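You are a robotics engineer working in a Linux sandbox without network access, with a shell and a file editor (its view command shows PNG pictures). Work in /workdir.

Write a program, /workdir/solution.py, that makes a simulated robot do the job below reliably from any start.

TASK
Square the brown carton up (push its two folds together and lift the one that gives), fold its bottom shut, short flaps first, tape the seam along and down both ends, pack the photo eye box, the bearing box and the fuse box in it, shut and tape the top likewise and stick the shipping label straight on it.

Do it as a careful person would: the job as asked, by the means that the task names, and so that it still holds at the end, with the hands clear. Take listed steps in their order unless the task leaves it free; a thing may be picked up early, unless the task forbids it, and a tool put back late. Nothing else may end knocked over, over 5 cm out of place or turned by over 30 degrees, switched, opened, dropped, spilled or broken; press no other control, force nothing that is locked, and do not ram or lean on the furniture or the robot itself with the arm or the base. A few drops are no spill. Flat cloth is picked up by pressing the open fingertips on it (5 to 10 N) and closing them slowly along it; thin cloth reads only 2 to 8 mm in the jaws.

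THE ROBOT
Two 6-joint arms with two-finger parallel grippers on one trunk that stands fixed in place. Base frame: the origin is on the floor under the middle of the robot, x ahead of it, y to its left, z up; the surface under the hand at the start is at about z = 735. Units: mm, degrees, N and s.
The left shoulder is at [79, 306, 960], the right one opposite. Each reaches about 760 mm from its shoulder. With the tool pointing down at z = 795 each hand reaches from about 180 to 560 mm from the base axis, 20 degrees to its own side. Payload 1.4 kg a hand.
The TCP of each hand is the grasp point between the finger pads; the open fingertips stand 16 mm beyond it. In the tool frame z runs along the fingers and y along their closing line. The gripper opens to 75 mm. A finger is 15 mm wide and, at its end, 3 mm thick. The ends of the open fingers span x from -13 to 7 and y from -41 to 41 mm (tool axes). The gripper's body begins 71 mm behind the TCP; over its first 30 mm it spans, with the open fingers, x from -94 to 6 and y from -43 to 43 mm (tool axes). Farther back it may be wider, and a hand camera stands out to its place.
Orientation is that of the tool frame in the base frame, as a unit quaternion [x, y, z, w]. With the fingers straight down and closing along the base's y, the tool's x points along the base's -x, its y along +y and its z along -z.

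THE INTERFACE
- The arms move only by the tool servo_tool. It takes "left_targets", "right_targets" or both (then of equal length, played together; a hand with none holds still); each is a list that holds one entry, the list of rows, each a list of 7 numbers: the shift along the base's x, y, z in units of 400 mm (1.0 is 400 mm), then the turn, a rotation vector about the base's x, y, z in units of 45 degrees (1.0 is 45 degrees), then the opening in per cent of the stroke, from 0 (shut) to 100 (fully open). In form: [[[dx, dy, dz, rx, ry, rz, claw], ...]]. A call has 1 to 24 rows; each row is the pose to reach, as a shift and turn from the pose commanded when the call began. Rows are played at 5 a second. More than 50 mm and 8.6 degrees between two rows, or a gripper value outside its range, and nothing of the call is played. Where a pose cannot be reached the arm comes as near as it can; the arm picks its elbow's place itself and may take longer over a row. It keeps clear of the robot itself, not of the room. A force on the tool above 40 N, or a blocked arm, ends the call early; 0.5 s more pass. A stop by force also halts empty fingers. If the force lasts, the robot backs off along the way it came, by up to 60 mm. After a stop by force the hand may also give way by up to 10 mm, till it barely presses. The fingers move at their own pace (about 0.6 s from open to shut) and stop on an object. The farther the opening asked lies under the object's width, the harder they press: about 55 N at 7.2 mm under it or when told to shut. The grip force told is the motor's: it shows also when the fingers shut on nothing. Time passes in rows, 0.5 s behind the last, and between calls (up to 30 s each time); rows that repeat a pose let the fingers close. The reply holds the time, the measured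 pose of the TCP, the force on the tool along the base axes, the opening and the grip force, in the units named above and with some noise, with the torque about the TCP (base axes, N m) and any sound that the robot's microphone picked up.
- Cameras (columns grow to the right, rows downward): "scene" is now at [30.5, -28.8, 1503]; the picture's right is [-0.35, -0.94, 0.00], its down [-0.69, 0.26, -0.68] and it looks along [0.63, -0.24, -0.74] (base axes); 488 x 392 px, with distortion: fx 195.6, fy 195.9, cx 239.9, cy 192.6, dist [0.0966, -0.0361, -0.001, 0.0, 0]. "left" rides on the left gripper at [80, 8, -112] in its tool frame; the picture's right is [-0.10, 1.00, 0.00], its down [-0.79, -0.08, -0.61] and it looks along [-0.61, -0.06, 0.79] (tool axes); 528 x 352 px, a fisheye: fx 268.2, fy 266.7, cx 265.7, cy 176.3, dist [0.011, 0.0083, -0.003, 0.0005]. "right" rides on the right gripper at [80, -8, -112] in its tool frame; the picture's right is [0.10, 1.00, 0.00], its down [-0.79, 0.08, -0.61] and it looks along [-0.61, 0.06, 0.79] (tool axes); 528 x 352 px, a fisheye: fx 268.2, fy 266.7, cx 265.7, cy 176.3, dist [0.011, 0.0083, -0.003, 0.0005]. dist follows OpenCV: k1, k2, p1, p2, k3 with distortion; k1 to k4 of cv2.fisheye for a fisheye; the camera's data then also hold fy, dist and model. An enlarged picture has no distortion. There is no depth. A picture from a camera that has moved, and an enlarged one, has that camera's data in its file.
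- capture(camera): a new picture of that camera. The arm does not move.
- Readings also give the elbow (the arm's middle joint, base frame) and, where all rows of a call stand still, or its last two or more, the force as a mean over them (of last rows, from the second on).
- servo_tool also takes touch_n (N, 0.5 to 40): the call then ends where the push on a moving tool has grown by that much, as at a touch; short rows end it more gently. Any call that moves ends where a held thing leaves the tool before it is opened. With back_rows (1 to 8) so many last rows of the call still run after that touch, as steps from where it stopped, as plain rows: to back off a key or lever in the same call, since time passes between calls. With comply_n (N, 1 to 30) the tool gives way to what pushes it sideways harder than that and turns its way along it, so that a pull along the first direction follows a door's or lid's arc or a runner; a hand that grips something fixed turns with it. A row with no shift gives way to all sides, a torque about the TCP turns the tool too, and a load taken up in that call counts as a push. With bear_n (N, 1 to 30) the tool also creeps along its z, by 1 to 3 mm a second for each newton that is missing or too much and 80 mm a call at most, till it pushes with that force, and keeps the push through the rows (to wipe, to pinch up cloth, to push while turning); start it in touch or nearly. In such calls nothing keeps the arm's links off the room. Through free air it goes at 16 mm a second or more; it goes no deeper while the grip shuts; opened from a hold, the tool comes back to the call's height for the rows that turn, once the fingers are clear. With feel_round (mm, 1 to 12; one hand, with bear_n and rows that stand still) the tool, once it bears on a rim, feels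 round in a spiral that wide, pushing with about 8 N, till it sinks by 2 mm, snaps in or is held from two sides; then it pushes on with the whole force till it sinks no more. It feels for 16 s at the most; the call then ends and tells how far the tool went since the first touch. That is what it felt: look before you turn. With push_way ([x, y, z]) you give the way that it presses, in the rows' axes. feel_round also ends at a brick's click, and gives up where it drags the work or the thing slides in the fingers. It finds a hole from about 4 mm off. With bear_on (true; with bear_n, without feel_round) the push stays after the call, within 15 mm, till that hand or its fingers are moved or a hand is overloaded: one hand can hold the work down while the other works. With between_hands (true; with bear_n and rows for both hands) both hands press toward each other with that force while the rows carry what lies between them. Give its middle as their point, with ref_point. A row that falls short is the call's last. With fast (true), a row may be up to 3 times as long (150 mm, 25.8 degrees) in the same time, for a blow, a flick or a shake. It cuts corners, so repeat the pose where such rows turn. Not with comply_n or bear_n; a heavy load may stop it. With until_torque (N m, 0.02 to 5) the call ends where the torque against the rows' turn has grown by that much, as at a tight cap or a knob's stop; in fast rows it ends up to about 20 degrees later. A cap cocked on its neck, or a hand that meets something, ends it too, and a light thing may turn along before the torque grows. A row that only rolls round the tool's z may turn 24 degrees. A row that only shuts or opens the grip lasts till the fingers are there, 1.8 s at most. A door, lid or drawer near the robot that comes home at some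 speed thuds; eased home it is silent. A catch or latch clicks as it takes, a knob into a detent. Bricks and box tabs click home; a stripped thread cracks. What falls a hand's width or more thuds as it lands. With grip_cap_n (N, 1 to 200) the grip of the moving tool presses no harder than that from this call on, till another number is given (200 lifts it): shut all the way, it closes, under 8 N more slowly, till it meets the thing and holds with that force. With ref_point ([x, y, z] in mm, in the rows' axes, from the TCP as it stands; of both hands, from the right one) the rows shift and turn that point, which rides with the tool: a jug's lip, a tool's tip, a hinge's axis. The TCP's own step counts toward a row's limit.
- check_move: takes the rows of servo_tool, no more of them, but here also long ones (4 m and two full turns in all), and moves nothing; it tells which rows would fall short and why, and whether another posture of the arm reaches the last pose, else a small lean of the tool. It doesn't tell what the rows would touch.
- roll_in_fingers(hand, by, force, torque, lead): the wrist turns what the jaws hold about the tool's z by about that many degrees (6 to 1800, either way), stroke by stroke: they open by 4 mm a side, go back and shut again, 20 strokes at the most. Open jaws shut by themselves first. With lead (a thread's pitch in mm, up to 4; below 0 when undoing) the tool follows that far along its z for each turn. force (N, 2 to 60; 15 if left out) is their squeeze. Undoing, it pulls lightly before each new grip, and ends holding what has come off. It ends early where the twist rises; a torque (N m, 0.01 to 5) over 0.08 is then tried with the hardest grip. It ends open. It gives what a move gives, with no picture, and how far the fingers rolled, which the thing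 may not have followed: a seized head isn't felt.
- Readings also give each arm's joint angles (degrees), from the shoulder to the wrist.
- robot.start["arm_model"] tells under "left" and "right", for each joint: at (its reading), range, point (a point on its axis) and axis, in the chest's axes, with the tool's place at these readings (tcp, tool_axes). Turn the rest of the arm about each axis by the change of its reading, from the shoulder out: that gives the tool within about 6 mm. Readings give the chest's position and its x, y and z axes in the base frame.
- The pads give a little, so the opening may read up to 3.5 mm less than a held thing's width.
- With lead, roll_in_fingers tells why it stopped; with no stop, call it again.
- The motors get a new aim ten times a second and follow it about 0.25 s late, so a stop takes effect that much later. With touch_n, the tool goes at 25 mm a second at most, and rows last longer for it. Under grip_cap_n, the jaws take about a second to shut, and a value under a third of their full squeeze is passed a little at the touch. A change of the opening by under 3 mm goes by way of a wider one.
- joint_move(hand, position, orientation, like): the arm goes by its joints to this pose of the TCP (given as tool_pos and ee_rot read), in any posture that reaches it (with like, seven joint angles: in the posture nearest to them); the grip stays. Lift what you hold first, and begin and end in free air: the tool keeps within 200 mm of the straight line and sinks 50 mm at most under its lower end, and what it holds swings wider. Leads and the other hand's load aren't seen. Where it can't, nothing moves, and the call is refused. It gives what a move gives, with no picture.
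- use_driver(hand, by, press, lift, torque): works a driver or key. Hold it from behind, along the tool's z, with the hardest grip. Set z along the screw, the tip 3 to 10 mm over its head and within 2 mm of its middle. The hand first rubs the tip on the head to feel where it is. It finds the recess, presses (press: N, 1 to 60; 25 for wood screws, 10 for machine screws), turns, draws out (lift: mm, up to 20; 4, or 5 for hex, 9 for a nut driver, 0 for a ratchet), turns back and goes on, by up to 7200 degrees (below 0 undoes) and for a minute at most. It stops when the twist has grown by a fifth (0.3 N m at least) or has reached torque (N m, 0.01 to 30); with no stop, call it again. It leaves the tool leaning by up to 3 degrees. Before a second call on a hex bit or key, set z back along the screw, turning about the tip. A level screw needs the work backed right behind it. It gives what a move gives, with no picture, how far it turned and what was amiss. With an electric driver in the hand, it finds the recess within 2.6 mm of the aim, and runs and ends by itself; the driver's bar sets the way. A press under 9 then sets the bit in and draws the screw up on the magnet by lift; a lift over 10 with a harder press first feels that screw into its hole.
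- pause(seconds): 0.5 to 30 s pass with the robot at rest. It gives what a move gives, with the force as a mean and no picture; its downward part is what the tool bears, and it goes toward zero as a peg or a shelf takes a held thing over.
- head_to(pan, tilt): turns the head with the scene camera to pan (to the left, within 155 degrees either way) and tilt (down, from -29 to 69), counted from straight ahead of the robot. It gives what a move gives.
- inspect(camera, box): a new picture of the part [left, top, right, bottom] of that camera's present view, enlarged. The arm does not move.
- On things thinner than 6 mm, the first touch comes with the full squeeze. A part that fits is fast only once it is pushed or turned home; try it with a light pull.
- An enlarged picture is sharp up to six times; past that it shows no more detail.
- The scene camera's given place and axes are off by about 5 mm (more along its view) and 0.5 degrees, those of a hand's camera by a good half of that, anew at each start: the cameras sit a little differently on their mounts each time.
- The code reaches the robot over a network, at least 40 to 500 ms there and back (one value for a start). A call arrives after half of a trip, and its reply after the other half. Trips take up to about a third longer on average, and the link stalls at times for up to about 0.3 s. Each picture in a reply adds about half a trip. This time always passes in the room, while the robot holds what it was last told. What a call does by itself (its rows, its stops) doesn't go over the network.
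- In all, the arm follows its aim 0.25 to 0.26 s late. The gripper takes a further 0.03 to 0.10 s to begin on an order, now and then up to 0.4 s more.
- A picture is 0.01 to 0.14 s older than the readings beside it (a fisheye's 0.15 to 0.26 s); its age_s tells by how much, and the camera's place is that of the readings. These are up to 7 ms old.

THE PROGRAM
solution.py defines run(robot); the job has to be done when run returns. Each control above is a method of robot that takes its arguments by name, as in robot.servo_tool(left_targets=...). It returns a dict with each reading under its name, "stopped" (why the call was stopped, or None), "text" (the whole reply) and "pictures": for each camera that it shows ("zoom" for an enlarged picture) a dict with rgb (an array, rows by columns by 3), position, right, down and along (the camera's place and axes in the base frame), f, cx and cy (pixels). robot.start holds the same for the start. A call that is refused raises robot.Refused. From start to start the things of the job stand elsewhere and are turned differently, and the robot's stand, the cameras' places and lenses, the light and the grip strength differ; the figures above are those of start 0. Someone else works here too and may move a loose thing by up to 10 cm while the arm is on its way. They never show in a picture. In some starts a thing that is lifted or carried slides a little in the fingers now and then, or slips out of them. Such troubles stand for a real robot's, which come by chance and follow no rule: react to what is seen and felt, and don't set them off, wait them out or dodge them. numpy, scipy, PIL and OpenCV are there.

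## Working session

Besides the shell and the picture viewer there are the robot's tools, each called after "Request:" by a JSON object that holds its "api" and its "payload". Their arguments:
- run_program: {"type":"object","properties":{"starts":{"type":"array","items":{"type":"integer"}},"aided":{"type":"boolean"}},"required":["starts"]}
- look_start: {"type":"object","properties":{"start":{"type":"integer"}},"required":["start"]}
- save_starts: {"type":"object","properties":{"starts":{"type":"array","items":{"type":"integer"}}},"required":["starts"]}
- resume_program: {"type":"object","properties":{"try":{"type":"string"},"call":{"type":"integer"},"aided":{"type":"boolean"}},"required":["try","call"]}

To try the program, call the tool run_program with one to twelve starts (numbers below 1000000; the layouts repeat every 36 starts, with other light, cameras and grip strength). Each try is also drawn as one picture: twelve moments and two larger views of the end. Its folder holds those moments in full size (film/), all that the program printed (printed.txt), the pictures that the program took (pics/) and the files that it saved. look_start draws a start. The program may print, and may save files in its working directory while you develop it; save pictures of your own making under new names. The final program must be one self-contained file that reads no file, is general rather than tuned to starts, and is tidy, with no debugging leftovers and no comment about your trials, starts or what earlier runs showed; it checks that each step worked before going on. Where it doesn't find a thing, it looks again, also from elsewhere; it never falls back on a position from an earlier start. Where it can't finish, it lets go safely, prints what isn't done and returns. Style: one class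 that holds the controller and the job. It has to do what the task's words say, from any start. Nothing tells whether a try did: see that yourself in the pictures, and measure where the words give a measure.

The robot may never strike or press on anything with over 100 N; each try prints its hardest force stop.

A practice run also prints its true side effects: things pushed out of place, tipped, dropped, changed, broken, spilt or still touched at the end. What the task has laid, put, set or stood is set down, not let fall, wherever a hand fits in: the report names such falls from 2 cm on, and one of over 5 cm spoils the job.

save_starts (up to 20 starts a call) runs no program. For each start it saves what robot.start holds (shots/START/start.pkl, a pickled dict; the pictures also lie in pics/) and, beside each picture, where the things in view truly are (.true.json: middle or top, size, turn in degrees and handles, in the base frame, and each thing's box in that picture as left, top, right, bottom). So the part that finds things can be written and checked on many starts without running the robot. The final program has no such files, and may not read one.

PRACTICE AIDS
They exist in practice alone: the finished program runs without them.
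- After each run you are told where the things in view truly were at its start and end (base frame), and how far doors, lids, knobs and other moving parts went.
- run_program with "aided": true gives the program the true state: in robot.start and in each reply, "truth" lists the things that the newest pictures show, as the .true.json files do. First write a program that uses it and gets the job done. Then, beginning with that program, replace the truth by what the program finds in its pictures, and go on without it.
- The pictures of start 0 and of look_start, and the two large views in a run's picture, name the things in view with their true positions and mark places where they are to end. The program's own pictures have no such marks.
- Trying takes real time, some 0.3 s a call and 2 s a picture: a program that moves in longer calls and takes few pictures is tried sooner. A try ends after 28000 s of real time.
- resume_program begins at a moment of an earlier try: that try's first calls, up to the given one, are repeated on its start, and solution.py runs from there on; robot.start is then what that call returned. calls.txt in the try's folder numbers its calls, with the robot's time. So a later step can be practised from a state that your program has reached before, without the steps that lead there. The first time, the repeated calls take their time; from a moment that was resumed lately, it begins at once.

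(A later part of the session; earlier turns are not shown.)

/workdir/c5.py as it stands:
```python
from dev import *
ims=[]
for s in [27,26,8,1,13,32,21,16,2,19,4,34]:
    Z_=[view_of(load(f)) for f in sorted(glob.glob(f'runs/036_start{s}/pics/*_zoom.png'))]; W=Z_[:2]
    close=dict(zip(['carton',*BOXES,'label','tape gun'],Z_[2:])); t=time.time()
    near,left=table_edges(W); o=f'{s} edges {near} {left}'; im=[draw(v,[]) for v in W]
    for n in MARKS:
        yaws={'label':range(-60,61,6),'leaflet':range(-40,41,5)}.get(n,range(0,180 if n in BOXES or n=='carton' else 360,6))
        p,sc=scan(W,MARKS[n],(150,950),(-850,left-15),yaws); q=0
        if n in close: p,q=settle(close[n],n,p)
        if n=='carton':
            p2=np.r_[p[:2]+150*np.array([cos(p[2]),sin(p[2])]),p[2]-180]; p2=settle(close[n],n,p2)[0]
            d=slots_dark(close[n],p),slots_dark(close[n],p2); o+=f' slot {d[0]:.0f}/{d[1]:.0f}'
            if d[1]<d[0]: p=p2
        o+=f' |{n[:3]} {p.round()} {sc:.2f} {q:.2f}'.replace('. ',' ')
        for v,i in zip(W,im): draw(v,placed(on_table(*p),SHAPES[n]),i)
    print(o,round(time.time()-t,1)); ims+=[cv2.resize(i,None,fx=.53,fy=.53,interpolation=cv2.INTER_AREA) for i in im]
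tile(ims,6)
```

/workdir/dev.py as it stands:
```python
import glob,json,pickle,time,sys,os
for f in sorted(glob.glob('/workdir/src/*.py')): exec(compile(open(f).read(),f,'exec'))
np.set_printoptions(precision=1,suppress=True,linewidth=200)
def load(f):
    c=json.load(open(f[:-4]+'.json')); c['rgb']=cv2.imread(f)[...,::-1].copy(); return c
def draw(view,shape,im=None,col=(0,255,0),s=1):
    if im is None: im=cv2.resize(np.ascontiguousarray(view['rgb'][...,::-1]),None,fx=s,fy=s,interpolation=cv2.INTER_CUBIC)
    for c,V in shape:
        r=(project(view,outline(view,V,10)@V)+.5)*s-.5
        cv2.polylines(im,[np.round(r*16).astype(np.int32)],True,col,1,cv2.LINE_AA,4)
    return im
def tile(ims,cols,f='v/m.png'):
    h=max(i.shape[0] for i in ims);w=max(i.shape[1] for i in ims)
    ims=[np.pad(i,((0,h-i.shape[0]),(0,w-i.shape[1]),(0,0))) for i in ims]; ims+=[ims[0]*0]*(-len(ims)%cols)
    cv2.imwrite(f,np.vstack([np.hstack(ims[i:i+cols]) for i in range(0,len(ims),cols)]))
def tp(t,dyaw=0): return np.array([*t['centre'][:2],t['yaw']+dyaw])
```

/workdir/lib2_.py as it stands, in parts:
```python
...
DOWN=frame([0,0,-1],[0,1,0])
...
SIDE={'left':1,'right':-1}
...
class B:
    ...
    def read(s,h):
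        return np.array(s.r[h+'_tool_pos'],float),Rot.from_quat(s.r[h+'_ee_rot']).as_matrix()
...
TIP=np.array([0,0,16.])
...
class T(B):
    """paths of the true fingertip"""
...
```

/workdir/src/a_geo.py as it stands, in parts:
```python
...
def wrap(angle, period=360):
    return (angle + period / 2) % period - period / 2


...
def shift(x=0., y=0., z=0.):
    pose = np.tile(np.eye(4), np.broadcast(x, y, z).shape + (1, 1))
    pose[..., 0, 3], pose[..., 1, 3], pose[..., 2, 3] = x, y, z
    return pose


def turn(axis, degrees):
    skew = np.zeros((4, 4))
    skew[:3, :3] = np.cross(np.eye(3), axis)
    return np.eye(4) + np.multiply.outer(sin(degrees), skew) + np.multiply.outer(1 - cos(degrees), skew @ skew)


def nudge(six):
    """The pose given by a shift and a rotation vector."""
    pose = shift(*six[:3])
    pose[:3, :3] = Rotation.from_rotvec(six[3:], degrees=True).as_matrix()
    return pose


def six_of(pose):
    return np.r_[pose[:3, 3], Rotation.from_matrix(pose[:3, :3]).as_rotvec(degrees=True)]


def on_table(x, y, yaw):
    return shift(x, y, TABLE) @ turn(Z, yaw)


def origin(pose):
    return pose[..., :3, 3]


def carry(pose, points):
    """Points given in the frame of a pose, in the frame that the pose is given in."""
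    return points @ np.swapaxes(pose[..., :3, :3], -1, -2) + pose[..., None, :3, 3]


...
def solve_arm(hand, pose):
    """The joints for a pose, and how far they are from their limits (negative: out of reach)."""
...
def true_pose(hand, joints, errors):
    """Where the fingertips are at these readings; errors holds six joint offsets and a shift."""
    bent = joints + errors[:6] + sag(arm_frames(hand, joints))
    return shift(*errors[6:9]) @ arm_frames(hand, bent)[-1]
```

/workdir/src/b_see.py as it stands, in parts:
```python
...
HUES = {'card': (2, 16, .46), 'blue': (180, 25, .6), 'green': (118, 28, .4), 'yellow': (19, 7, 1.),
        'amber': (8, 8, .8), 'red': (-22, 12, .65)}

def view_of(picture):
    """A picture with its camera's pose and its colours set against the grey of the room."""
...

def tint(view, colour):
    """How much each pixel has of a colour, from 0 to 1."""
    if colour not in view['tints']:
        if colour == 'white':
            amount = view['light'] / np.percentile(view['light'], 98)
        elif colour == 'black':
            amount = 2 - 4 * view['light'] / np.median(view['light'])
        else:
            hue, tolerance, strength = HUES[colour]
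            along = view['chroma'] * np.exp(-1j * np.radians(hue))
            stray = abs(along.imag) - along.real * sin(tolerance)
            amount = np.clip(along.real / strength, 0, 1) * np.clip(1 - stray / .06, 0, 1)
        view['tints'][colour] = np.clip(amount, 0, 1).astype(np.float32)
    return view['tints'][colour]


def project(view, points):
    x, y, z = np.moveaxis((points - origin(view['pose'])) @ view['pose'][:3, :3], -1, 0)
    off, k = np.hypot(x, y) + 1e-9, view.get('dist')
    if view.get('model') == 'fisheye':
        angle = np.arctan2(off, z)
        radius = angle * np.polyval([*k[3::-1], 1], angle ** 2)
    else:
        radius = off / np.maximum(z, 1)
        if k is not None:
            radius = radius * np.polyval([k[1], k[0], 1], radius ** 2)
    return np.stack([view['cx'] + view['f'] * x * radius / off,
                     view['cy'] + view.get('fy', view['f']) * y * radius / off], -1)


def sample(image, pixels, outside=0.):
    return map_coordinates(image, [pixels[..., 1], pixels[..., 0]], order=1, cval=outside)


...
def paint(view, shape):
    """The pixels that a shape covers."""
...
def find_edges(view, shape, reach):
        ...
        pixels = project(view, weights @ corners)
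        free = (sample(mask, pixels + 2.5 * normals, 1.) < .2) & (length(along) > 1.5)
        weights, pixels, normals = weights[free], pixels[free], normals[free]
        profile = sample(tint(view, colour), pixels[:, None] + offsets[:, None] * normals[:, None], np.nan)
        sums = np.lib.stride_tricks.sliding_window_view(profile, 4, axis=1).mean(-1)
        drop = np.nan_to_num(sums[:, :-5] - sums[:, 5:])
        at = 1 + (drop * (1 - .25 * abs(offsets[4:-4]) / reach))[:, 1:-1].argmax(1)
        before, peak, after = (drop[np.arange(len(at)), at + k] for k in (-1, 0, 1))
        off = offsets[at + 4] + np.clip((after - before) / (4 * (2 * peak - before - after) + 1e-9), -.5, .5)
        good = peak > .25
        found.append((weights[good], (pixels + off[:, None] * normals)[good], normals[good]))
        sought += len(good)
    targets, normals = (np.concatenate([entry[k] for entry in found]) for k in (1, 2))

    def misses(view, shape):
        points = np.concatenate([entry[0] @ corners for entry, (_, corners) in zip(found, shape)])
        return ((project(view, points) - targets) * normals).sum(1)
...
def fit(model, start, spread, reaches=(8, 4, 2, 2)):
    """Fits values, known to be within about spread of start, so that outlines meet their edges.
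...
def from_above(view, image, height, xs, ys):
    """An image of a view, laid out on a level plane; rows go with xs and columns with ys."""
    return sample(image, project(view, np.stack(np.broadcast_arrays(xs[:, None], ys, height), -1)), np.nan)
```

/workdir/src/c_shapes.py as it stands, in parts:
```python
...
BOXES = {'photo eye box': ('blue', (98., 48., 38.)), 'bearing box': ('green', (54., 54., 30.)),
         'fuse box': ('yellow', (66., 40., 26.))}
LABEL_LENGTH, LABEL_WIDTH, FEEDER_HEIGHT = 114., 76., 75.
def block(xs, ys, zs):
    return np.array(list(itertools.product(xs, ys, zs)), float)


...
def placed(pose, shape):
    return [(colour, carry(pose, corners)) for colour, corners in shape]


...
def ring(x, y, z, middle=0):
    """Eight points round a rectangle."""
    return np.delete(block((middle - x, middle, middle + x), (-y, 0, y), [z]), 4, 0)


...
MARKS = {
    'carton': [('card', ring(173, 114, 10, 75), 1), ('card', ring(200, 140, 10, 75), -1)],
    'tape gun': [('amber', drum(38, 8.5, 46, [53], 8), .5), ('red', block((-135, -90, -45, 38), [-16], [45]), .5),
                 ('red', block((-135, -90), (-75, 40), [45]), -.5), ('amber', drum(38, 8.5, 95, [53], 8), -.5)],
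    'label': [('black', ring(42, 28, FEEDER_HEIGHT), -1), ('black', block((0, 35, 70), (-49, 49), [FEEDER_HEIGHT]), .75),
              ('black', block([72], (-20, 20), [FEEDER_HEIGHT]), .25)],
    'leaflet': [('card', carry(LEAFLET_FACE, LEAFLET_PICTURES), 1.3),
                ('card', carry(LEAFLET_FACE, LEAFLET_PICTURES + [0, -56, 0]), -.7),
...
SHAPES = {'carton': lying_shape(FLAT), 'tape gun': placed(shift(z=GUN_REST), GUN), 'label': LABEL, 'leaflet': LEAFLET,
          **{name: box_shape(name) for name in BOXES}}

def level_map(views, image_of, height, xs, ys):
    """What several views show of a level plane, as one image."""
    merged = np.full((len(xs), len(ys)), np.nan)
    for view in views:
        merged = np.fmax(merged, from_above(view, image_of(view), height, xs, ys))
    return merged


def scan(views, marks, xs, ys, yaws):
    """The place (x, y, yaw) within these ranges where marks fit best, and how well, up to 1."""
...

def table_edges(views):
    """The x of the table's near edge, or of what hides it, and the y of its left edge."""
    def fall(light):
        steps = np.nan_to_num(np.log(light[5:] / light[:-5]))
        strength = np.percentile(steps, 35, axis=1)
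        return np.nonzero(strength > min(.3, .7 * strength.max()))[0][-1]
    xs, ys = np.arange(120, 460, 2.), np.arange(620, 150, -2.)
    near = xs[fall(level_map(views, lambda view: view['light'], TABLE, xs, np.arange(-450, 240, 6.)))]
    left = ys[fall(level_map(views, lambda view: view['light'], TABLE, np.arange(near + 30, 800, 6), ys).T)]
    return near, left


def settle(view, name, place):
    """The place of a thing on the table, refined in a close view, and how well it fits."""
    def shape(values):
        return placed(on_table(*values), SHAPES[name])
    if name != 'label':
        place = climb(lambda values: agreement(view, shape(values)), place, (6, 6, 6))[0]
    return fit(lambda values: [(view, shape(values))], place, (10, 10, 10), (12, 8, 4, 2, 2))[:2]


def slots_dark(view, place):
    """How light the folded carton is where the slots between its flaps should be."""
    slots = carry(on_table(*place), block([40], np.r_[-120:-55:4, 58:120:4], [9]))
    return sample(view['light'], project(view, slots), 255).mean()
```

View /workdir/v/m.png

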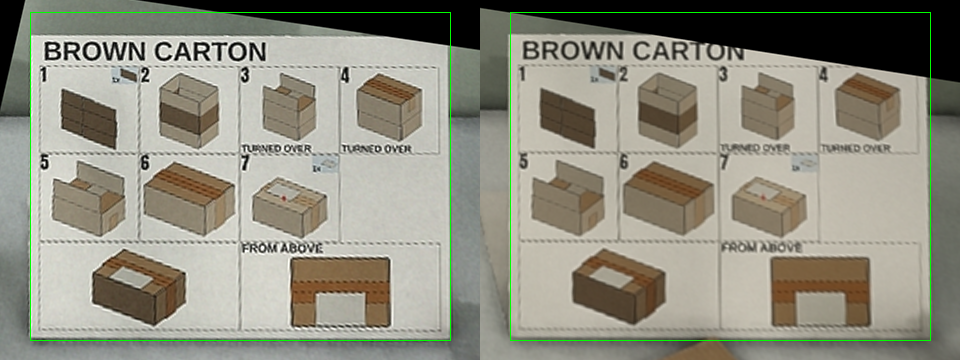

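```bash
cd /workdir && python3 - <<'E'
s=open('src/b_see.py').read()
s=s.replace("amount = 2 - 4 * view['light'] / np.median(view['light'])","amount = 2.2 - 3 * view['light'] / np.median(view['light'])")
open('src/b_see.py','w').write(s)
s=open('src/c_shapes.py').read()
a=s.index('def table_edges'); b=s.index('def settle')
s=s[:a]+'''def table_edges(view):
    """The x of the table's near edge, or of what hides it, and the y of its left edge."""
    def last_rise(light):
        strength = np.percentile(np.nan_to_num(np.log(light[6:] / light[:-6])), 35, axis=1)
        return np.nonzero(strength >= min(.3, .7 * strength.max()))[0][-1]
    xs, ys = np.arange(120, 460, 2.), np.arange(620, 150, -2.)
    near = xs[last_rise(from_above(view, view['light'], TABLE, xs, np.arange(-450, 240, 6.)))]
    left = ys[last_rise(from_above(view, view['light'], TABLE, np.arange(near + 30, 800, 6), ys).T)]
    return near, left


'''+s[b:]
open('src/c_shapes.py','w').write(s)
s=open('c5.py').read()
s=s.replace("table_edges(W)","table_edges(view_of(load(sorted(glob.glob(f'runs/036_start{s}/pics/*_scene.png'))[1])))").replace("close=dict(zip(['carton',*BOXES,'label','tape gun'],Z_[2:]));","close=dict(zip(['carton',*BOXES,'label','tape gun'],Z_[2:]),leaflet=W[1]);")
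open('c5.py','w').write(s)
E
python3 c5.py
```

```text
27 edges 188.0 278.0 slot 71/35 |car [ 432 -268 -119.] 0.97 0.33 |tap [ 418 -655  357.] 0.93 0.47 |lab [464  11   4.] 0.91 0.51 |lea [ 711 -456    1.] 0.87 0.23 |pho [358 -30  31.] 0.70 0.90 |bea [ 605 -166   58.] 0.75 1.00 |fus [334  75 161.] 0.71 0.88 0.9
26 edges 214.0 274.0 slot 109/18 |car [ 443 -344 -130.] 0.90 0.44 |tap [ 411 -664   18.] 0.84 0.68 |lab [477  -5  -5.] 0.96 0.79 |lea [ 762 -387  -10.] 0.81 0.21 |pho [ 312 -162   18.] 0.73 1.00 |bea [368  31 101.] 0.68 0.89 |fus [311 151  35.] 0.66 0.82 0.8
8 edges 186.0 356.0 slot 93/17 |car [ 321 -250 -105.] 0.82 0.36 |tap [ 444 -539  360.] 0.97 0.70 |lab [552  86  21.] 0.90 0.99 |lea [ 653 -251    1.] 0.90 0.17 |pho [261  45 159.] 0.79 1.00 |bea [404 240 146.] 0.64 0.97 |fus [381  69   4.] 0.70 0.89 0.8
1 edges 192.0 310.0 slot 99/35 |car [ 339 -238  -68.] 0.85 0.48 |tap [ 373 -628    3.] 0.95 0.66 |lab [569  31  22.] 0.85 0.77 |lea [ 659 -437    2.] 0.94 0.17 |pho [318  54 161.] 0.78 1.00 |bea [436 215 107.] 0.63 0.96 |fus [ 565 -109    0.] 0.68 0.88 0.8
13 edges 180.0 474.0 slot 96/57 |car [312  14 -54.] 0.85 0.31 |tap [ 455 -519   13.] 0.97 0.65 |lab [554 171 -13.] 0.84 0.37 |lea [ 724 -175    0.] 0.93 0.14 |pho [231 210  82.] 0.59 0.92 |bea [414 211  66.] 0.69 1.00 |fus [297 339  97.] 0.77 1.00 0.8
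32 edges 226.0 264.0 slot 106/66 |car [ 411 -277  -91.] 0.98 0.47 |tap [ 437 -694   10.] 0.81 0.55 |lab [591 -27  -1.] 0.80 0.59 |lea [ 402 -478    9.] 0.79 0.05 |pho [287 -68  16.] 0.74 0.65 |bea [385 -27  89.] 0.60 0.95 |fus [ 588 -197  122.] 0.72 1.00 0.8
21 edges 190.0 402.0 slot 118/20 |car [ 301 -124  -74.] 0.76 0.57 |tap [ 392 -472    1.] 0.97 0.71 |lab [520  51  25.] 0.97 0.72 |lea [ 697 -253    1.] 1.00 0.31 |pho [282  61 156.] 0.75 0.73 |bea [380 164  40.] 0.67 0.61 |fus [439 302 142.] 0.72 0.52 0.8
16 edges 194.0 256.0 slot 92/22 |car [ 365 -280  -90.] 0.99 0.39 |tap [ 392 -690    9.] 0.73 0.67 |lab [538 -30   0.] 0.90 0.78 |lea [ 368 -477   10.] 0.78 0.05 |pho [265 -12 115.] 0.71 0.98 |bea [ 527 -132   85.] 0.64 0.99 |fus [415 120  28.] 0.69 0.88 0.8
2 edges 280.0 464.0 slot 99/20 |car [ 456 -103 -106.] 0.90 0.48 |tap [ 507 -513    6.] 0.97 0.75 |lab [684 176 -30.] 0.95 0.88 |lea [ 800 -173    3.] 0.83 0.24 |pho [471 217  10.] 0.72 1.00 |bea [482  69  49.] 0.69 0.85 |fus [439 336  46.] 0.68 0.95 0.9
19 edges 324.0 360.0 slot 43/90 |car [ 475 -260   13.] 0.93 0.79 |tap [ 534 -546  354.] 0.91 0.00 |lab [604  52 -14.] 0.67 1.00 |lea [ 405 -285  -10.] 0.65 0.06 |pho [407 181  29.] 0.71 1.00 |bea [586 278  24.] 0.65 0.96 |fus [507  47  91.] 0.66 1.00 0.8
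4 edges 188.0 310.0 slot 133/20 |car [ 480 -239  -93.] 0.94 0.40 |tap [ 622 -618   24.] 0.91 0.00 |lab [ 682 -630   54.] 0.55 0.00 |lea [ 328 -389  -24.] 0.71 0.05 |pho [457 -36 130.] 0.73 1.00 |bea [614   6  85.] 0.69 0.91 |fus [638 111  55.] 0.72 0.89 0.7
34 edges 382.0 314.0 slot 100/93 |car [ 539 -239 -106.] 0.87 0.28 |tap [ 618 -614  354.] 0.88 0.00 |lab [758 -85  33.] 0.77 0.46 |lea [ 431 -302    4.] 0.71 0.04 |pho [435 -17  96.] 0.72 0.81 |bea [486 149  70.] 0.77 1.00 |fus [524  14  97.] 0.69 0.88 0.7
```

View /workdir/v/m.png

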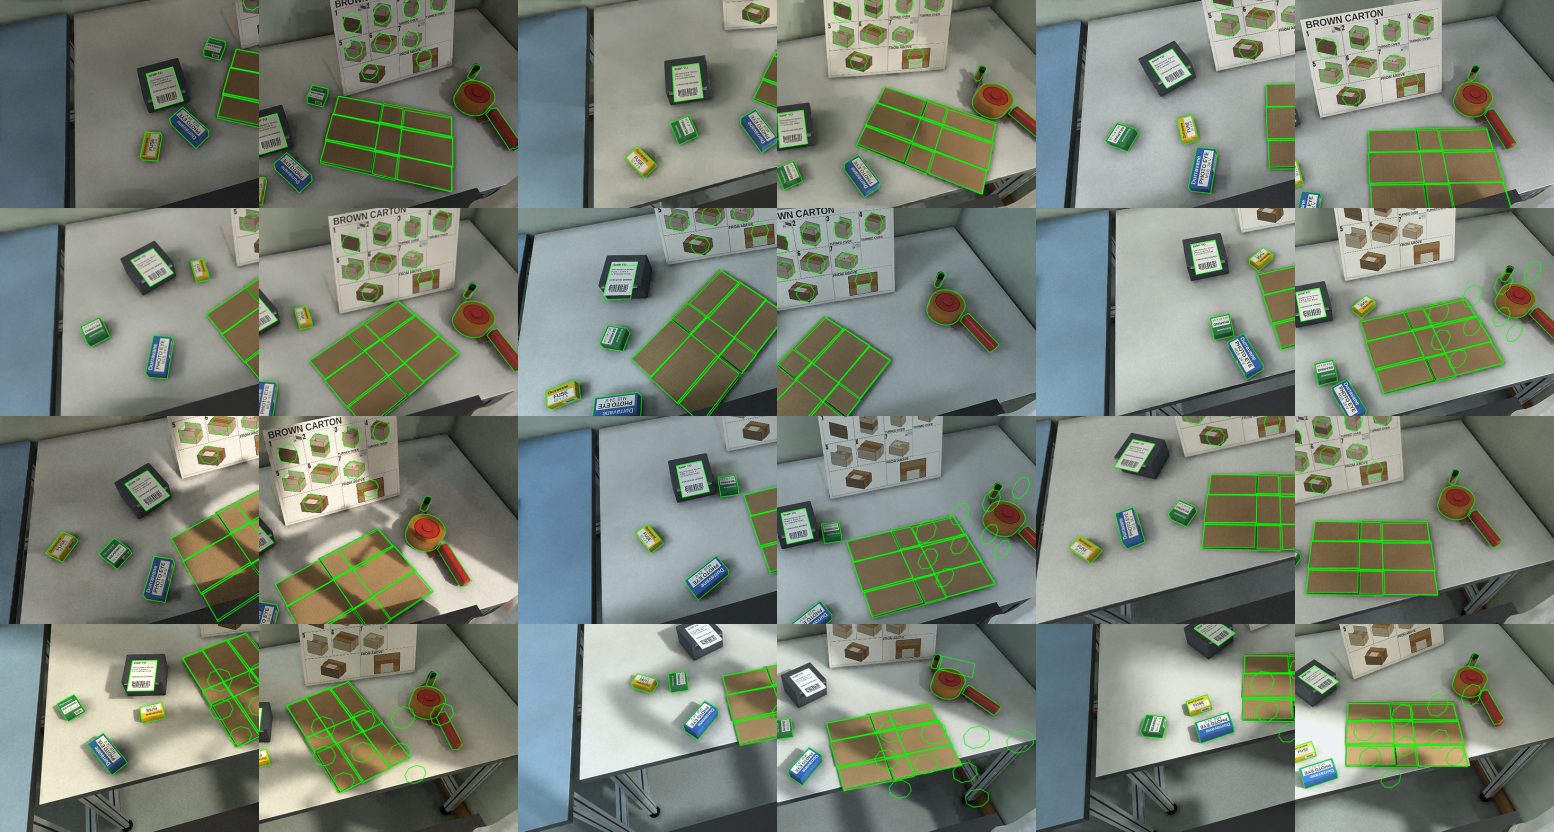

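```bash
cd /workdir && python3 - <<'E'
s=open('src/b_see.py').read()
a=s.index("def tint"); b=s.index("def project")
s=s[:a]+'''def tint(view, colour):
    """How much each pixel has of a colour, from 0 to 1; white is on a scale of ratios with no ends."""
    if colour not in view['tints']:
        if colour == 'white':
            amount = np.log(view['light']) / 1.3
        elif colour == 'black':
            amount = np.clip(2.2 - 3 * view['light'] / np.median(view['light']), 0, 1)
        else:
            hue, tolerance, strength = HUES[colour]
            along = view['chroma'] * np.exp(-1j * np.radians(hue))
            stray = abs(along.imag) - along.real * sin(tolerance)
            amount = np.clip(along.real / strength, 0, 1) * np.clip(1 - stray / .06, 0, 1)
        view['tints'][colour] = amount.astype(np.float32)
    return view['tints'][colour]


'''+s[b:]
open('src/b_see.py','w').write(s)
s=open('src/c_shapes.py').read()
a=s.index("    'label': [("); b=s.index("    'leaflet': [(")
s=s[:a]+'''    'label': [('white', ring(42, 28, FEEDER_HEIGHT), 1), ('white', block((0, 35, 70), (-49, 49), [FEEDER_HEIGHT]), -.75),
              ('white', block([72], (-20, 20), [FEEDER_HEIGHT]), -.25)],
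'''+s[b:]
a=s.index('def level_map'); b=s.index('def settle')
s=s[:a]+'''def scan(view, marks, xs, ys, yaws):
    """How well marks fit at best within these ranges, up to about 1, and at which place (x, y, yaw)."""
    step, border = 4, 80
    xs, ys = (np.arange(low - step * border, high + step * border, step) for low, high in (xs, ys))
    maps = {(colour, z): from_above(view, cv2.blur(tint(view, colour), (3, 3)), TABLE + z, xs, ys)
            for colour, z in {(colour, round(z, -1)) for colour, points, _ in marks for z in points[:, 2]}}
    best = 0., (0., 0., 0.)
    for yaw in yaws:
        score = 0
        for colour, points, weight in marks:
            for x, y, z in carry(turn(Z, yaw), points):
                i, j = round(x / step), round(y / step)
                score = score + weight / len(points) * maps[colour, round(z, -1)][border + i:i - border, border + j:j - border]
        i, j = np.unravel_index(np.nan_to_num(score).argmax(), score.shape)
        if score[i, j] > best[0]:
            best = score[i, j], (xs[border + i], ys[border + j], yaw)
    return best


def table_edges(view):
    """The x of the table's near edge, or of what hides it, and the y of its left edge."""
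    def last_rise(light):
        rises = np.ma.masked_invalid(np.log(light[6:] / light[:-6]))
        strength = np.array([np.percentile(row.compressed(), 30) if row.count() > 15 else 0 for row in rises])
        return np.nonzero(strength >= min(.3, .7 * strength.max()))[0][-1]
    grey = np.where(tint(view, 'card') > .6, np.nan, view['light'])
    xs, ys = np.arange(120, 460, 2.), np.arange(620, 150, -2.)
    near = xs[last_rise(from_above(view, grey, TABLE, xs, np.arange(-450, 240, 6.)))]
    return near, ys[last_rise(from_above(view, grey, TABLE, np.arange(near + 30, 800, 6), ys).T)]


'''+s[b:]
a=s.index('def slots_dark')
s=s[:a]+'''def slot_light(view, place):
    """How light the folded carton is where the slots between its flaps should be."""
    slots = carry(on_table(*place), block(range(32, 50, 2), np.r_[-120:-55:4, 58:120:4], [9]))
    return sample(view['light'], project(view, slots), 255).reshape(9, -1).mean(1).min()


'''
open('src/c_shapes.py','w').write(s)
s=open('c5.py').read()
s=s.replace("near,left=table_edges(view_of(load(sorted(glob.glob(f'runs/036_start{s}/pics/*_scene.png'))[1])))","M=view_of(load(sorted(glob.glob(f'runs/036_start{s}/pics/*_scene.png'))[1])); near,left=table_edges(M)").replace('slots_dark','slot_light')
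s=s.replace("p,sc=scan(W,MARKS[n],(150,950),(-850,left-15),yaws); q=0","A=[scan(v,MARKS[n],(560,1000) if n=='leaflet' else (150,950),(-850,left-15),yaws) for v in W+[M]]; sc,p=max(A); p=np.array(p); q=A[2][0]").replace("p,q=settle(close[n],n,p)","p=settle(close[n],n,p)[0]").replace("leaflet=W[1]","leaflet=M")
open('c5.py','w').write(s)
E
python3 c5.py
```

```text
Traceback (most recent call last):
  File "/workdir/c5.py", line 5, in <module>
    close=dict(zip(['carton',*BOXES,'label','tape gun'],Z_[2:]),leaflet=M); t=time.time()
                                                                        ^
NameError: name 'M' is not defined
```

```bash
cd /workdir && sed -i "s/^    close=dict/    M=view_of(load(sorted(glob.glob(f'runs\/036_start{s}\/pics\/*_scene.png'))[1])); close=dict/" c5.py && python3 c5.py
```

```text
27 edges 188.0 278.0 slot 70/14 |car [ 432 -268 -119.] 0.98 0.91 |tap [ 418 -655  357.] 0.92 0.92 |lab [453  11   4.] 0.88 0.82 |lea [ 711 -458    5.] 0.87 0.87 |pho [358 -30  31.] 0.78 0.68 |bea [ 605 -166  148.] 0.82 0.56 |fus [334  75 161.] 0.83 0.63 1.2
26 edges 214.0 274.0 slot 109/18 |car [ 443 -344 -130.] 0.94 0.83 |tap [ 411 -664   18.] 0.92 0.92 |lab [477  -5  -5.] 0.86 0.77 |lea [ 767 -389   -9.] 0.86 0.86 |pho [ 312 -162   18.] 0.72 0.67 |bea [368  31  11.] 0.80 0.61 |fus [311 151  35.] 0.75 0.58 1.1
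8 edges 186.0 358.0 slot 91/17 |car [ 321 -250 -105.] 0.77 0.77 |tap [ 444 -539  360.] 0.99 0.91 |lab [539  81  21.] 0.87 0.77 |lea [ 657 -253   -0.] 0.94 0.85 |pho [261  45 159.] 0.88 0.74 |bea [404 240  56.] 0.72 0.57 |fus [381  69   4.] 0.78 0.56 1.1
1 edges 194.0 310.0 slot 98/22 |car [ 339 -238  -68.] 0.88 0.88 |tap [ 373 -628    3.] 0.92 0.92 |lab [569  31  22.] 0.86 0.72 |lea [ 660 -438    1.] 0.97 0.87 |pho [318  54 161.] 0.89 0.67 |bea [436 215 107.] 0.71 0.54 |fus [ 565 -109    0.] 0.73 0.49 1.2
13 edges 182.0 474.0 slot 95/21 |car [312  14 -54.] 0.81 0.81 |tap [ 455 -519   13.] 0.99 0.92 |lab [554 171 -13.] 0.85 0.78 |lea [ 731 -175   -2.] 0.96 0.86 |pho [231 210  82.] 0.68 0.68 |bea [414 211 156.] 0.76 0.65 |fus [297 339  97.] 0.70 0.70 1.2
32 edges 226.0 264.0 slot 104/20 |car [ 411 -277  -91.] 0.99 0.95 |tap [ 437 -694   10.] 0.90 0.90 |lab [591 -26  -1.] 0.83 0.79 |lea [ 827 -379    1.] 0.86 0.86 |pho [287 -68  16.] 0.92 0.74 |bea [385 -27  89.] 0.73 0.53 |fus [ 588 -197  122.] 0.75 0.68 1.1
21 edges 190.0 402.0 slot 114/20 |car [ 301 -124  -74.] 0.77 0.77 |tap [ 392 -472    1.] 0.98 0.93 |lab [520  51  25.] 0.88 0.82 |lea [ 697 -254    4.] 1.06 0.99 |pho [282  61 156.] 0.90 0.74 |bea [380 164  40.] 0.81 0.61 |fus [439 302 142.] 0.83 0.63 1.2
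16 edges 194.0 256.0 slot 92/22 |car [ 365 -280  -90.] 0.99 0.94 |tap [ 392 -690    9.] 0.83 0.83 |lab [538 -30   0.] 0.86 0.81 |lea [ 776 -376    1.] 0.87 0.87 |pho [265 -12 115.] 0.88 0.71 |bea [ 527 -132   -5.] 0.70 0.59 |fus [415 120  28.] 0.76 0.64 1.1
2 edges 280.0 464.0 slot 98/20 |car [ 456 -103 -106.] 0.96 0.81 |tap [ 507 -513    6.] 0.98 0.87 |lab [672 182 -29.] 0.86 0.72 |lea [ 806 -173    2.] 0.89 0.89 |pho [471 217  10.] 0.88 0.67 |bea [482  69  49.] 0.73 0.57 |fus [439 336  46.] 0.77 0.58 1.2
19 edges 324.0 360.0 slot 27/88 |car [ 475 -260   13.] 0.95 0.86 |tap [ 534 -542  354.] 0.94 0.87 |lab [604  52 -14.] 0.92 0.85 |lea [ 866 -386   -4.] 0.87 0.87 |pho [407 181  29.] 0.83 0.69 |bea [586 278 114.] 0.76 0.57 |fus [507  47  91.] 0.73 0.62 1.1
4 edges 374.0 308.0 slot 132/20 |car [ 480 -239  -93.] 0.94 0.85 |tap [ 618 -618   24.] 0.94 0.79 |lab [ 729 -111   19.] 0.84 0.70 |lea [ 947 -436   -6.] 0.77 0.77 |pho [457 -36 130.] 0.81 0.65 |bea [614   6 175.] 0.82 0.54 |fus [638 111  55.] 0.74 0.67 1.1
34 edges 382.0 314.0 slot 98/19 |car [ 539 -239 -106.] 0.92 0.77 |tap [ 614 -606  348.] 0.88 0.78 |lab [757 -85  33.] 0.84 0.66 |lea [ 960 -404   13.] 0.74 0.74 |pho [435 -17  96.] 0.86 0.62 |bea [486 149  70.] 0.85 0.62 |fus [524  14  97.] 0.80 0.25 1.1
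```

```bash
cd /workdir && python3 - <<'E'
s=open('src/b_see.py').read()
s=s.replace("""            amount = np.log(view['light']) / 1.3
""","""            print_size = np.ones((1 + 2 * int(view['f'] / 350),) * 2, np.uint8)
            amount = np.log(cv2.morphologyEx(view['light'], cv2.MORPH_CLOSE, print_size)) / 1.3
""")
s+='''def face(view, shape, reach=70):
    """The view turned so that the colours of a shape fall on those in the picture."""
    score = 0
    for colour in {colour for colour, _ in shape} & set(HUES):
        mask = paint(view, [part for part in shape if part[0] == colour]).astype(np.float32)
        seen = np.pad(tint(view, colour) - .3, reach)
        score = score + cv2.matchTemplate(seen, mask, cv2.TM_CCORR) / np.sqrt(mask.sum() + 200)
    down, right = np.degrees((np.array(np.unravel_index(score.argmax(), score.shape)) - reach) / view['f'])
    return dict(view, pose=view['pose'] @ nudge([0, 0, 0, down, -right, 0]))


def locate(view, shape):
    """The pose of a hand's camera from a shape whose place is known, the share met and the information."""
    view = face(view, shape)
    values, share, information = fit(lambda six: [(dict(view, pose=view['pose'] @ nudge(six)), shape)], np.zeros(6),
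                                     (15, 15, 15, 3, 3, 3), (20, 12, 8, 4, 2, 2))
    return view['pose'] @ nudge(values), share, information


'''
open('src/b_see.py','w').write(s)
s=open('src/c_shapes.py').read()
s=s.replace("(12, 8, 4, 2, 2))[:2]","(24, 12, 8, 4, 2, 2))[:2]")
open('src/c_shapes.py','w').write(s)
E
cat > c6.py <<'E'
from dev import *
out={}; ims=[]
for s in [27,26,8,1,13,32,21,16,2]:
    L=pickle.load(open(f'runs/036_start{s}/log.pkl','rb')); T=L['truth']; M=view_of(L['scene']); W=[view_of(v) for v in L['views']]
    V=dict(zip(['carton',*BOXES,'label','tape gun'],map(view_of,L['close'].values()))); P={}
    for n in V:
        yaws={'label':range(-60,61,6),'carton':range(-160,20,6)}.get(n,range(0,180 if n in BOXES else 360,6))
        P[n]=settle(V[n],n,np.array(max(scan(v,MARKS[n],(150,950),(-850,250 if s in(27,26,32,16) else 345),yaws) for v in W+[M])[1]))[0]
    def model(x): return [(dict(V[n],pose=V[n]['pose']@nudge(x[:6])),placed(on_table(*p),SHAPES[n])) for n,p in zip(V,x[6:].reshape(-1,3))]
    x,q,I=fit(model,np.r_[np.zeros(6),np.ravel(list(P.values()))],[5,7,9,.5,.5,.5]+[30,30,10]*6,(8,8,4,2,2))
    P=dict(zip(V,x[6:].reshape(-1,3)))
    tr=np.array([tp(T[{'carton':'brown carton','label':'shipping label','tape gun':'red tape gun'}.get(n,n)],90*(n=='label')) for n in V]); e=x[6:].reshape(-1,3)
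    a=(e[:,0]+1j*e[:,1]); b=tr[:,0]+1j*tr[:,1]; k=((b-b.mean())*np.conj(a-a.mean())).sum()/(abs(a-a.mean())**2).sum(); r=(a-a.mean())*k/abs(k)-(b-b.mean())
    print(s,'q%.2f scale %.4f rot %.2f'%(q,abs(k),np.degrees(np.angle(k))),'res',abs(r),'dyaw',wrap(e[:,2]-tr[:,2],90))
    shape=sum((placed(on_table(*P[n]),SHAPES[n]) for n in P),[]); o=''; out[s]=[]
    for i,H in enumerate(L['hand']):
        h=H['h']; v=view_of(H['cam']); pose,q,I=locate(v,shape); o+=f' {q:.2f}'
        tool=shift(*H['r'][h+'_tool_pos']); tool[:3,:3]=Rotation.from_quat(H['r'][h+'_ee_rot']).as_matrix(); tool=tool@shift(z=TIP)
        out[s].append(dict(h=h,tool=tool,given=v['pose'],pose=pose,q=q,I=I,cmd=H['cmd']))
        if s==21: ims.append(cv2.resize(draw(dict(v,pose=pose),shape),None,fx=.74,fy=.74,interpolation=cv2.INTER_AREA))
    print('   ',o)
pickle.dump(out,open('hand.pkl','wb')); tile(ims,4)
E
time python3 c6.py
```

```text
27 q0.88 scale 1.0039 rot -0.40 res [0.6 1.1 0.8 1.4 0.5 1.7] dyaw [ 0.1  0.2  1.3 -0.1  0.8  0.9]
     0.77 0.69 0.67 0.82 0.83 0.84 0.78 0.80 0.61 0.75 0.83 0.76 0.57 0.64 0.67 0.81
26 q0.90 scale 1.0023 rot -0.07 res [0.3 0.8 0.7 0.9 0.9 1.2] dyaw [ 0.1  0.2  0.4  0.1 -0.2  0.8]
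     0.85 0.89 0.89 0.77 0.82 0.82 0.74 0.61 0.56 0.80 0.62 0.69 0.72 0.62 0.79 0.78
8 q0.84 scale 1.0027 rot 0.45 res [1.1 1.1 0.4 0.4 1.2 2.2] dyaw [-0.7 -0.9 -0.5  0.1  0.1 -0. ]
     0.83 0.87 0.85 0.76 0.82 0.56 0.82 0.81 0.56 0.65 0.80 0.75 0.75 0.71 0.53 0.50
1 q0.85 scale 1.0017 rot 0.10 res [0.7 1.1 0.3 1.3 0.9 0.6] dyaw [ 0.1 -0.5  0.2  0.5  0.2  0.5]
     0.88 0.82 0.79 0.71 0.79 0.68 0.71 0.58 0.76 0.89 0.82 0.70 0.59 0.64 0.72 0.62
13 q0.91 scale 1.0040 rot 0.19 res [1.  0.7 1.  0.4 0.8 3.1] dyaw [-0.4 -0.  -0.  -0.1 -0.2 -0. ]
     0.77 0.76 0.75 0.64 0.74 0.71 0.84 0.90 0.81 0.75 0.62 0.82 0.64 0.82 0.65 0.80
32 q0.90 scale 1.0027 rot 0.53 res [0.7 1.1 0.7 0.8 0.8 0.9] dyaw [-0.5 -0.6  0.1  0.1 -0.4 -0.2]
     0.74 0.62 0.65 0.64 0.61 0.74 0.73 0.77 0.55 0.85 0.77 0.60 0.63 0.58 0.69 0.55
21 q0.87 scale 1.0041 rot 0.28 res [0.3 1.3 0.6 0.3 0.9 2.8] dyaw [-0.6 -0.8  0.3 -0.2 -0.4  0.6]
     0.66 0.73 0.63 0.65 0.73 0.65 0.66 0.79 0.79 0.82 0.83 0.52 0.58 0.71 0.73 0.76
16 q0.88 scale 1.0019 rot 0.04 res [0.6 0.7 0.5 0.5 0.4 0.9] dyaw [-0.   0.1 -0.2  0.4  0.1  0.1]
     0.70 0.62 0.63 0.80 0.76 0.74 0.60 0.81 0.53 0.74 0.82 0.85 0.78 0.50 0.54 0.66
2 q0.89 scale 1.0014 rot 0.26 res [1.1 0.5 0.5 0.4 0.5 1.3] dyaw [-0.2 -0.1  0.   0.8 -0.4 -0.2]
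     0.84 0.65 0.63 0.65 0.80 0.84 0.80 0.73 0.75 0.60 0.60 0.65 0.72 0.87 0.72 0.87
real	0m31.591s
user	0m31.182s
sys	0m0.525s
```

View /workdir/v/m.png

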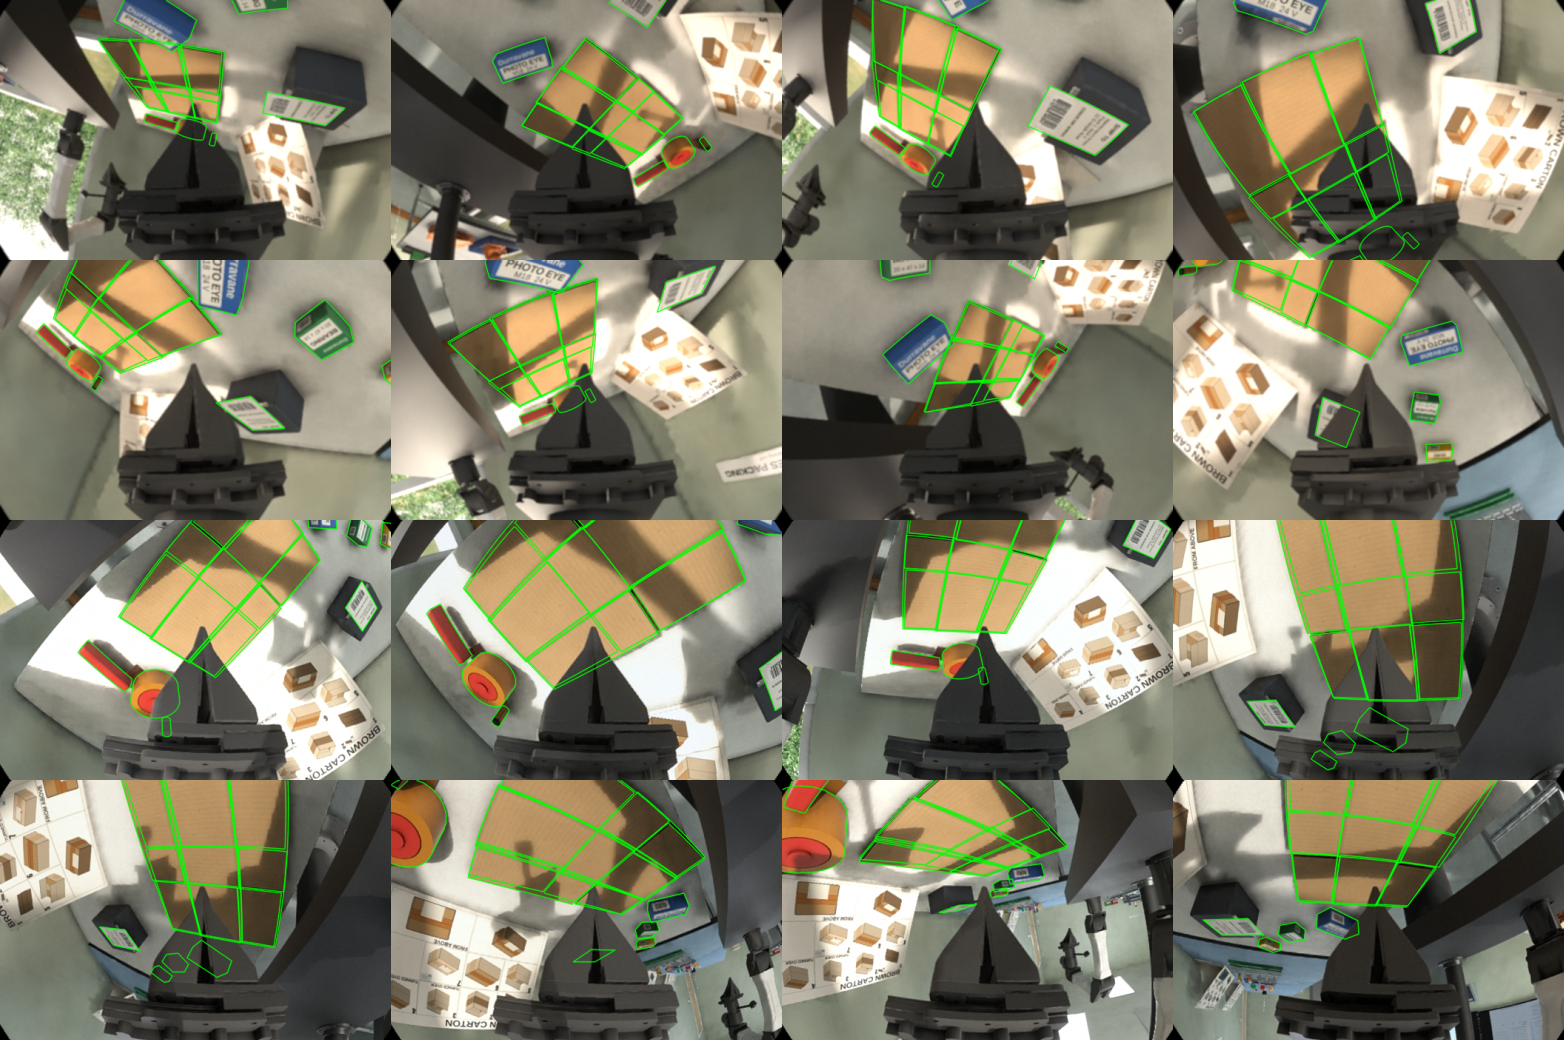

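```bash
cd /workdir && sed -i 's/        off = offsets\[at + 4\] + np.clip/        off = offsets[at + 4] - BLEED + np.clip/' src/b_see.py && sed -i "s/^        'amber': (8, 8, .8), 'red': (-22, 12, .65)}/&\nBLEED = .35                                          # pixels by which blur widens a coloured thing/" src/b_see.py && python3 c6.py | grep scale && cat > c7.py <<'E'
from dev import *
D=pickle.load(open('hand.pkl','rb'))
def calib(h,V,prior,slack=(.7,.15)):
    q=np.array([solve_arm(h,v['given']@inverse(mount[h]))[0] for v in V])
    Ws=[np.linalg.cholesky(inverse(inverse(v['I']+1e-6*np.eye(6))*4+np.diag(np.repeat(slack,3)**2))).T for v in V]
    def res(e):
        P=true_pose(h,q,e)@mount[h]@nudge(e[9:])
        return np.r_[np.concatenate([W@six_of(inverse(v['pose'])@p) for W,v,p in zip(Ws,V,P)]),e/prior]
    f=least_squares(res,np.zeros(15),loss='soft_l1',f_scale=2); return f.x,f
mount={}
for h in SIDE:
    M=np.array([six_of(inverse(v['tool'])@v['given']) for s in D for v in D[s] if v['h']==h]); mount[h]=nudge(np.median(M,0)); print(h,np.median(M,0).round(2).tolist(),M.std(0).round(2).tolist())
prior=np.array([1,1,1,5,5,3,20,20,20,2.5,2.5,2.5,.35,.35,.35]); R=[]
for s in D:
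  for h in SIDE:
    V=[v for v in D[s] if v['h']==h]; e,f=calib(h,V,prior); E=[]
    for i,v in enumerate(V):
        e2,_=calib(h,V[:i]+V[i+1:],prior); q=solve_arm(h,v['given']@inverse(mount[h]))[0]
        seen=v['pose']@inverse(mount[h]@nudge(e2[9:])); E.append(origin(seen)-origin(true_pose(h,q,e2)))
    C=inverse(f.jac.T@f.jac); q=solve_arm(h,shift(420,-120 if h=='right' else 0,800)@turn(Z,-30*SIDE[h])@turn(Y,-30)@DOWN)[0]
    J=np.array([origin(true_pose(h,q,e+d))-origin(true_pose(h,q,e)) for d in np.eye(15)*.01]).T/.01
    print(s,h[0],e,'loo',np.sqrt(np.mean(np.square(E),0)),'chi %.2f'%np.sqrt(np.mean(f.fun**2)),'sd',np.sqrt(np.diag(J@C@J.T))); R.append(e)
print(np.mean(R,0),np.std(R,0))
E
python3 c7.py
```

```text
27 q0.84 scale 1.0012 rot -0.34 res [0.1 0.6 0.4 0.9 0.5 0.7] dyaw [-0.   0.2  1.7 -0.1  0.7  0.9]
26 q0.88 scale 0.9994 rot -0.01 res [0.6 0.7 0.4 0.3 1.  0.2] dyaw [ 0.1  0.1  0.4  0.1 -0.3  0.7]
8 q0.81 scale 0.9994 rot 0.53 res [1.9 0.9 1.5 0.3 0.5 1. ] dyaw [-0.8 -1.  -0.6  0.2  0.  -0.2]
1 q0.83 scale 0.9981 rot 0.12 res [0.4 1.1 0.9 0.8 0.2 1.2] dyaw [ 0.1 -0.6  0.4  0.3  0.3  0.5]
13 q0.91 scale 1.0009 rot 0.25 res [1.3 0.5 0.7 1.3 0.7 1.5] dyaw [-0.4 -0.  -0.2 -0.2 -0.2 -0. ]
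32 q0.89 scale 0.9994 rot 0.56 res [0.3 0.3 0.3 0.3 0.6 0.6] dyaw [-0.5 -0.7  0.1  0.5 -0.5 -0.2]
21 q0.85 scale 1.0002 rot 0.33 res [0.8 1.2 0.4 1.2 0.6 1.1] dyaw [-0.7 -0.9  0.3 -0.  -0.4  0.6]
16 q0.86 scale 0.9987 rot 0.10 res [0.7 0.2 0.1 0.6 0.6 0.6] dyaw [-0.   0.1 -0.4  0.2  0.   0.1]
2 q0.88 scale 0.9981 rot 0.29 res [1.6 0.7 0.4 1.4 0.5 0.5] dyaw [-0.2 -0.1 -0.3  0.6 -0.4 -0.2]
left [80.7, 7.74, -126.57, -28.43, -31.39, 91.77] [0.92, 1.0, 0.53, 0.08, 0.07, 0.06]
right [80.25, -7.94, -127.12, -30.57, -27.74, 81.11] [0.5, 0.51, 0.32, 0.08, 0.08, 0.07]
27 l [  0.7   0.2  -0.2  -1.8   0.1   1.5 -13.9   6.5   5.5  -3.2   1.7   2.4   0.   -0.1   0.1] loo [1.1 0.9 1.3] chi 0.64 sd [0.7 0.9 1. ]
27 r [ 0.5 -0.4  0.5  6.3  1.8  1.  26.7  1.7 -2.9  1.2 -1.1 -0.4 -0.4  0.1  0. ] loo [3.1 1.  1.8] chi 0.96 sd [1.4 1.  1.2]
26 l [  0.3  -0.3  -0.4  -3.5  -0.7  -3.6 -28.7   9.9   3.9   1.6  -0.   -5.9   0.    0.1  -0.1] loo [0.9 1.1 0.7] chi 0.62 sd [0.7 1.  1.1]
26 r [ 0.6 -0.7  0.3  2.4 -0.5  0.3 -1.2  4.6  1.3  1.5 -1.3 -3.8 -0.3  0.1  0. ] loo [1.6 0.6 1.1] chi 0.67 sd [1.6 1.2 1.2]
8 l [ -0.4   0.1  -0.1  -4.1   0.8  -0.4 -20.7   4.8   7.3   1.8   1.1   1.6  -0.3   0.1  -0. ] loo [1.  1.  0.8] chi 0.58 sd [0.7 0.9 1. ]
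8 r [ 0.7  0.2  0.2 -1.5 -1.4  3.  -9.9  1.6  6.   0.1 -4.3 -5.5 -0.2 -0.1 -0.1] loo [2.  1.8 1.3] chi 0.69 sd [1.4 1.2 1.3]
1 l [ 0.3  0.2 -0.   3.1 -1.6 -3.1  8.9  7.9  2.2 -0.1  3.1  0.5  0.1 -0.2 -0.2] loo [1.6 1.8 1.3] chi 0.75 sd [0.7 0.9 1.1]
1 r [-0.   0.   0.2 -0.6  0.6  0.5 -7.4 -2.1  4.8  0.6 -0.  -2.3 -0.1  0.1  0.1] loo [1.9 1.6 0.7] chi 0.77 sd [1.6 1.1 1.3]
13 l [ 0.8 -0.2  0.4  0.7 -1.7  2.3 -6.3  9.4  3.4  0.8  2.9 -0.3  0.1  0.5  0.3] loo [1.5 1.2 1.2] chi 0.87 sd [0.8 0.9 1. ]
13 r [ -1.6  -0.1  -0.7  -4.2   1.9   3.4 -36.6  10.6   3.9   1.1  -3.6   1.3  -0.2   0.2   0.2] loo [3.9 2.5 2.2] chi 0.90 sd [1.1 1.  1.4]
32 l [-1.2 -0.1 -0.5  0.2  2.5  0.7  4.9 -0.7  2.6 -1.3 -2.7 -5.9 -0.   0.2  0.3] loo [1.7 1.3 2. ] chi 0.91 sd [0.8 1.  1.2]
32 r [-0.6 -0.5  0.3 -1.6  0.9 -3.4 -8.3  2.9  5.7  2.3 -0.4  9.5 -0.5  0.5  0.1] loo [1.4 1.9 2. ] chi 0.95 sd [1.5 1.  1.2]
21 l [ -0.3   0.3   0.1  -2.8  -0.2   1.3 -12.8   8.7   7.5   0.5   2.   -5.4  -0.2   0.2   0.2] loo [1.7 0.9 1.7] chi 0.93 sd [0.9 1.  1.2]
21 r [-0.4 -0.2  0.4  0.1 -0.5 -3.6 -3.2 10.6  3.5 -2.4 -1.8  3.9 -0.3 -0.2 -0.1] loo [2.8 2.7 1.8] chi 0.97 sd [1.3 1.  1.4]
16 l [-0.4 -0.2 -0.5 -1.3  1.7 -1.9 -8.9 -2.2  2.8 -0.2  1.   0.  -0.1  0.2  0.1] loo [1.1 1.  1.3] chi 0.60 sd [0.7 0.9 1.1]
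16 r [ 0.6 -0.3 -0.1  2.7 -0.7 -0.7  7.3 -4.6  0.8 -0.5  2.2  0.1 -0.5  0.   0. ] loo [2.  0.9 1.2] chi 0.63 sd [1.5 1.  1.1]
2 l [ 0.2 -0.5 -0.3 -2.   0.1  1.2 -9.3  3.3  2.6 -0.7 -0.1 -1.6 -0.1  0.1  0.1] loo [2.5 0.6 2.1] chi 0.78 sd [1.  0.8 1. ]
2 r [  0.2  -0.4  -0.4  -2.2  -0.7  -2.2 -12.2   3.1   3.6   0.9  -0.9   1.1  -0.2   0.3   0.1] loo [1.6 1.7 1.6] chi 0.65 sd [1.2 0.7 1.2]
[-0.  -0.2 -0.  -0.6  0.1 -0.2 -7.3  4.2  3.6  0.2 -0.1 -0.6 -0.2  0.1  0.1] [ 0.7  0.3  0.4  2.7  1.2  2.2 13.8  4.6  2.4  1.4  2.1  3.8  0.2  0.2  0.1]
```

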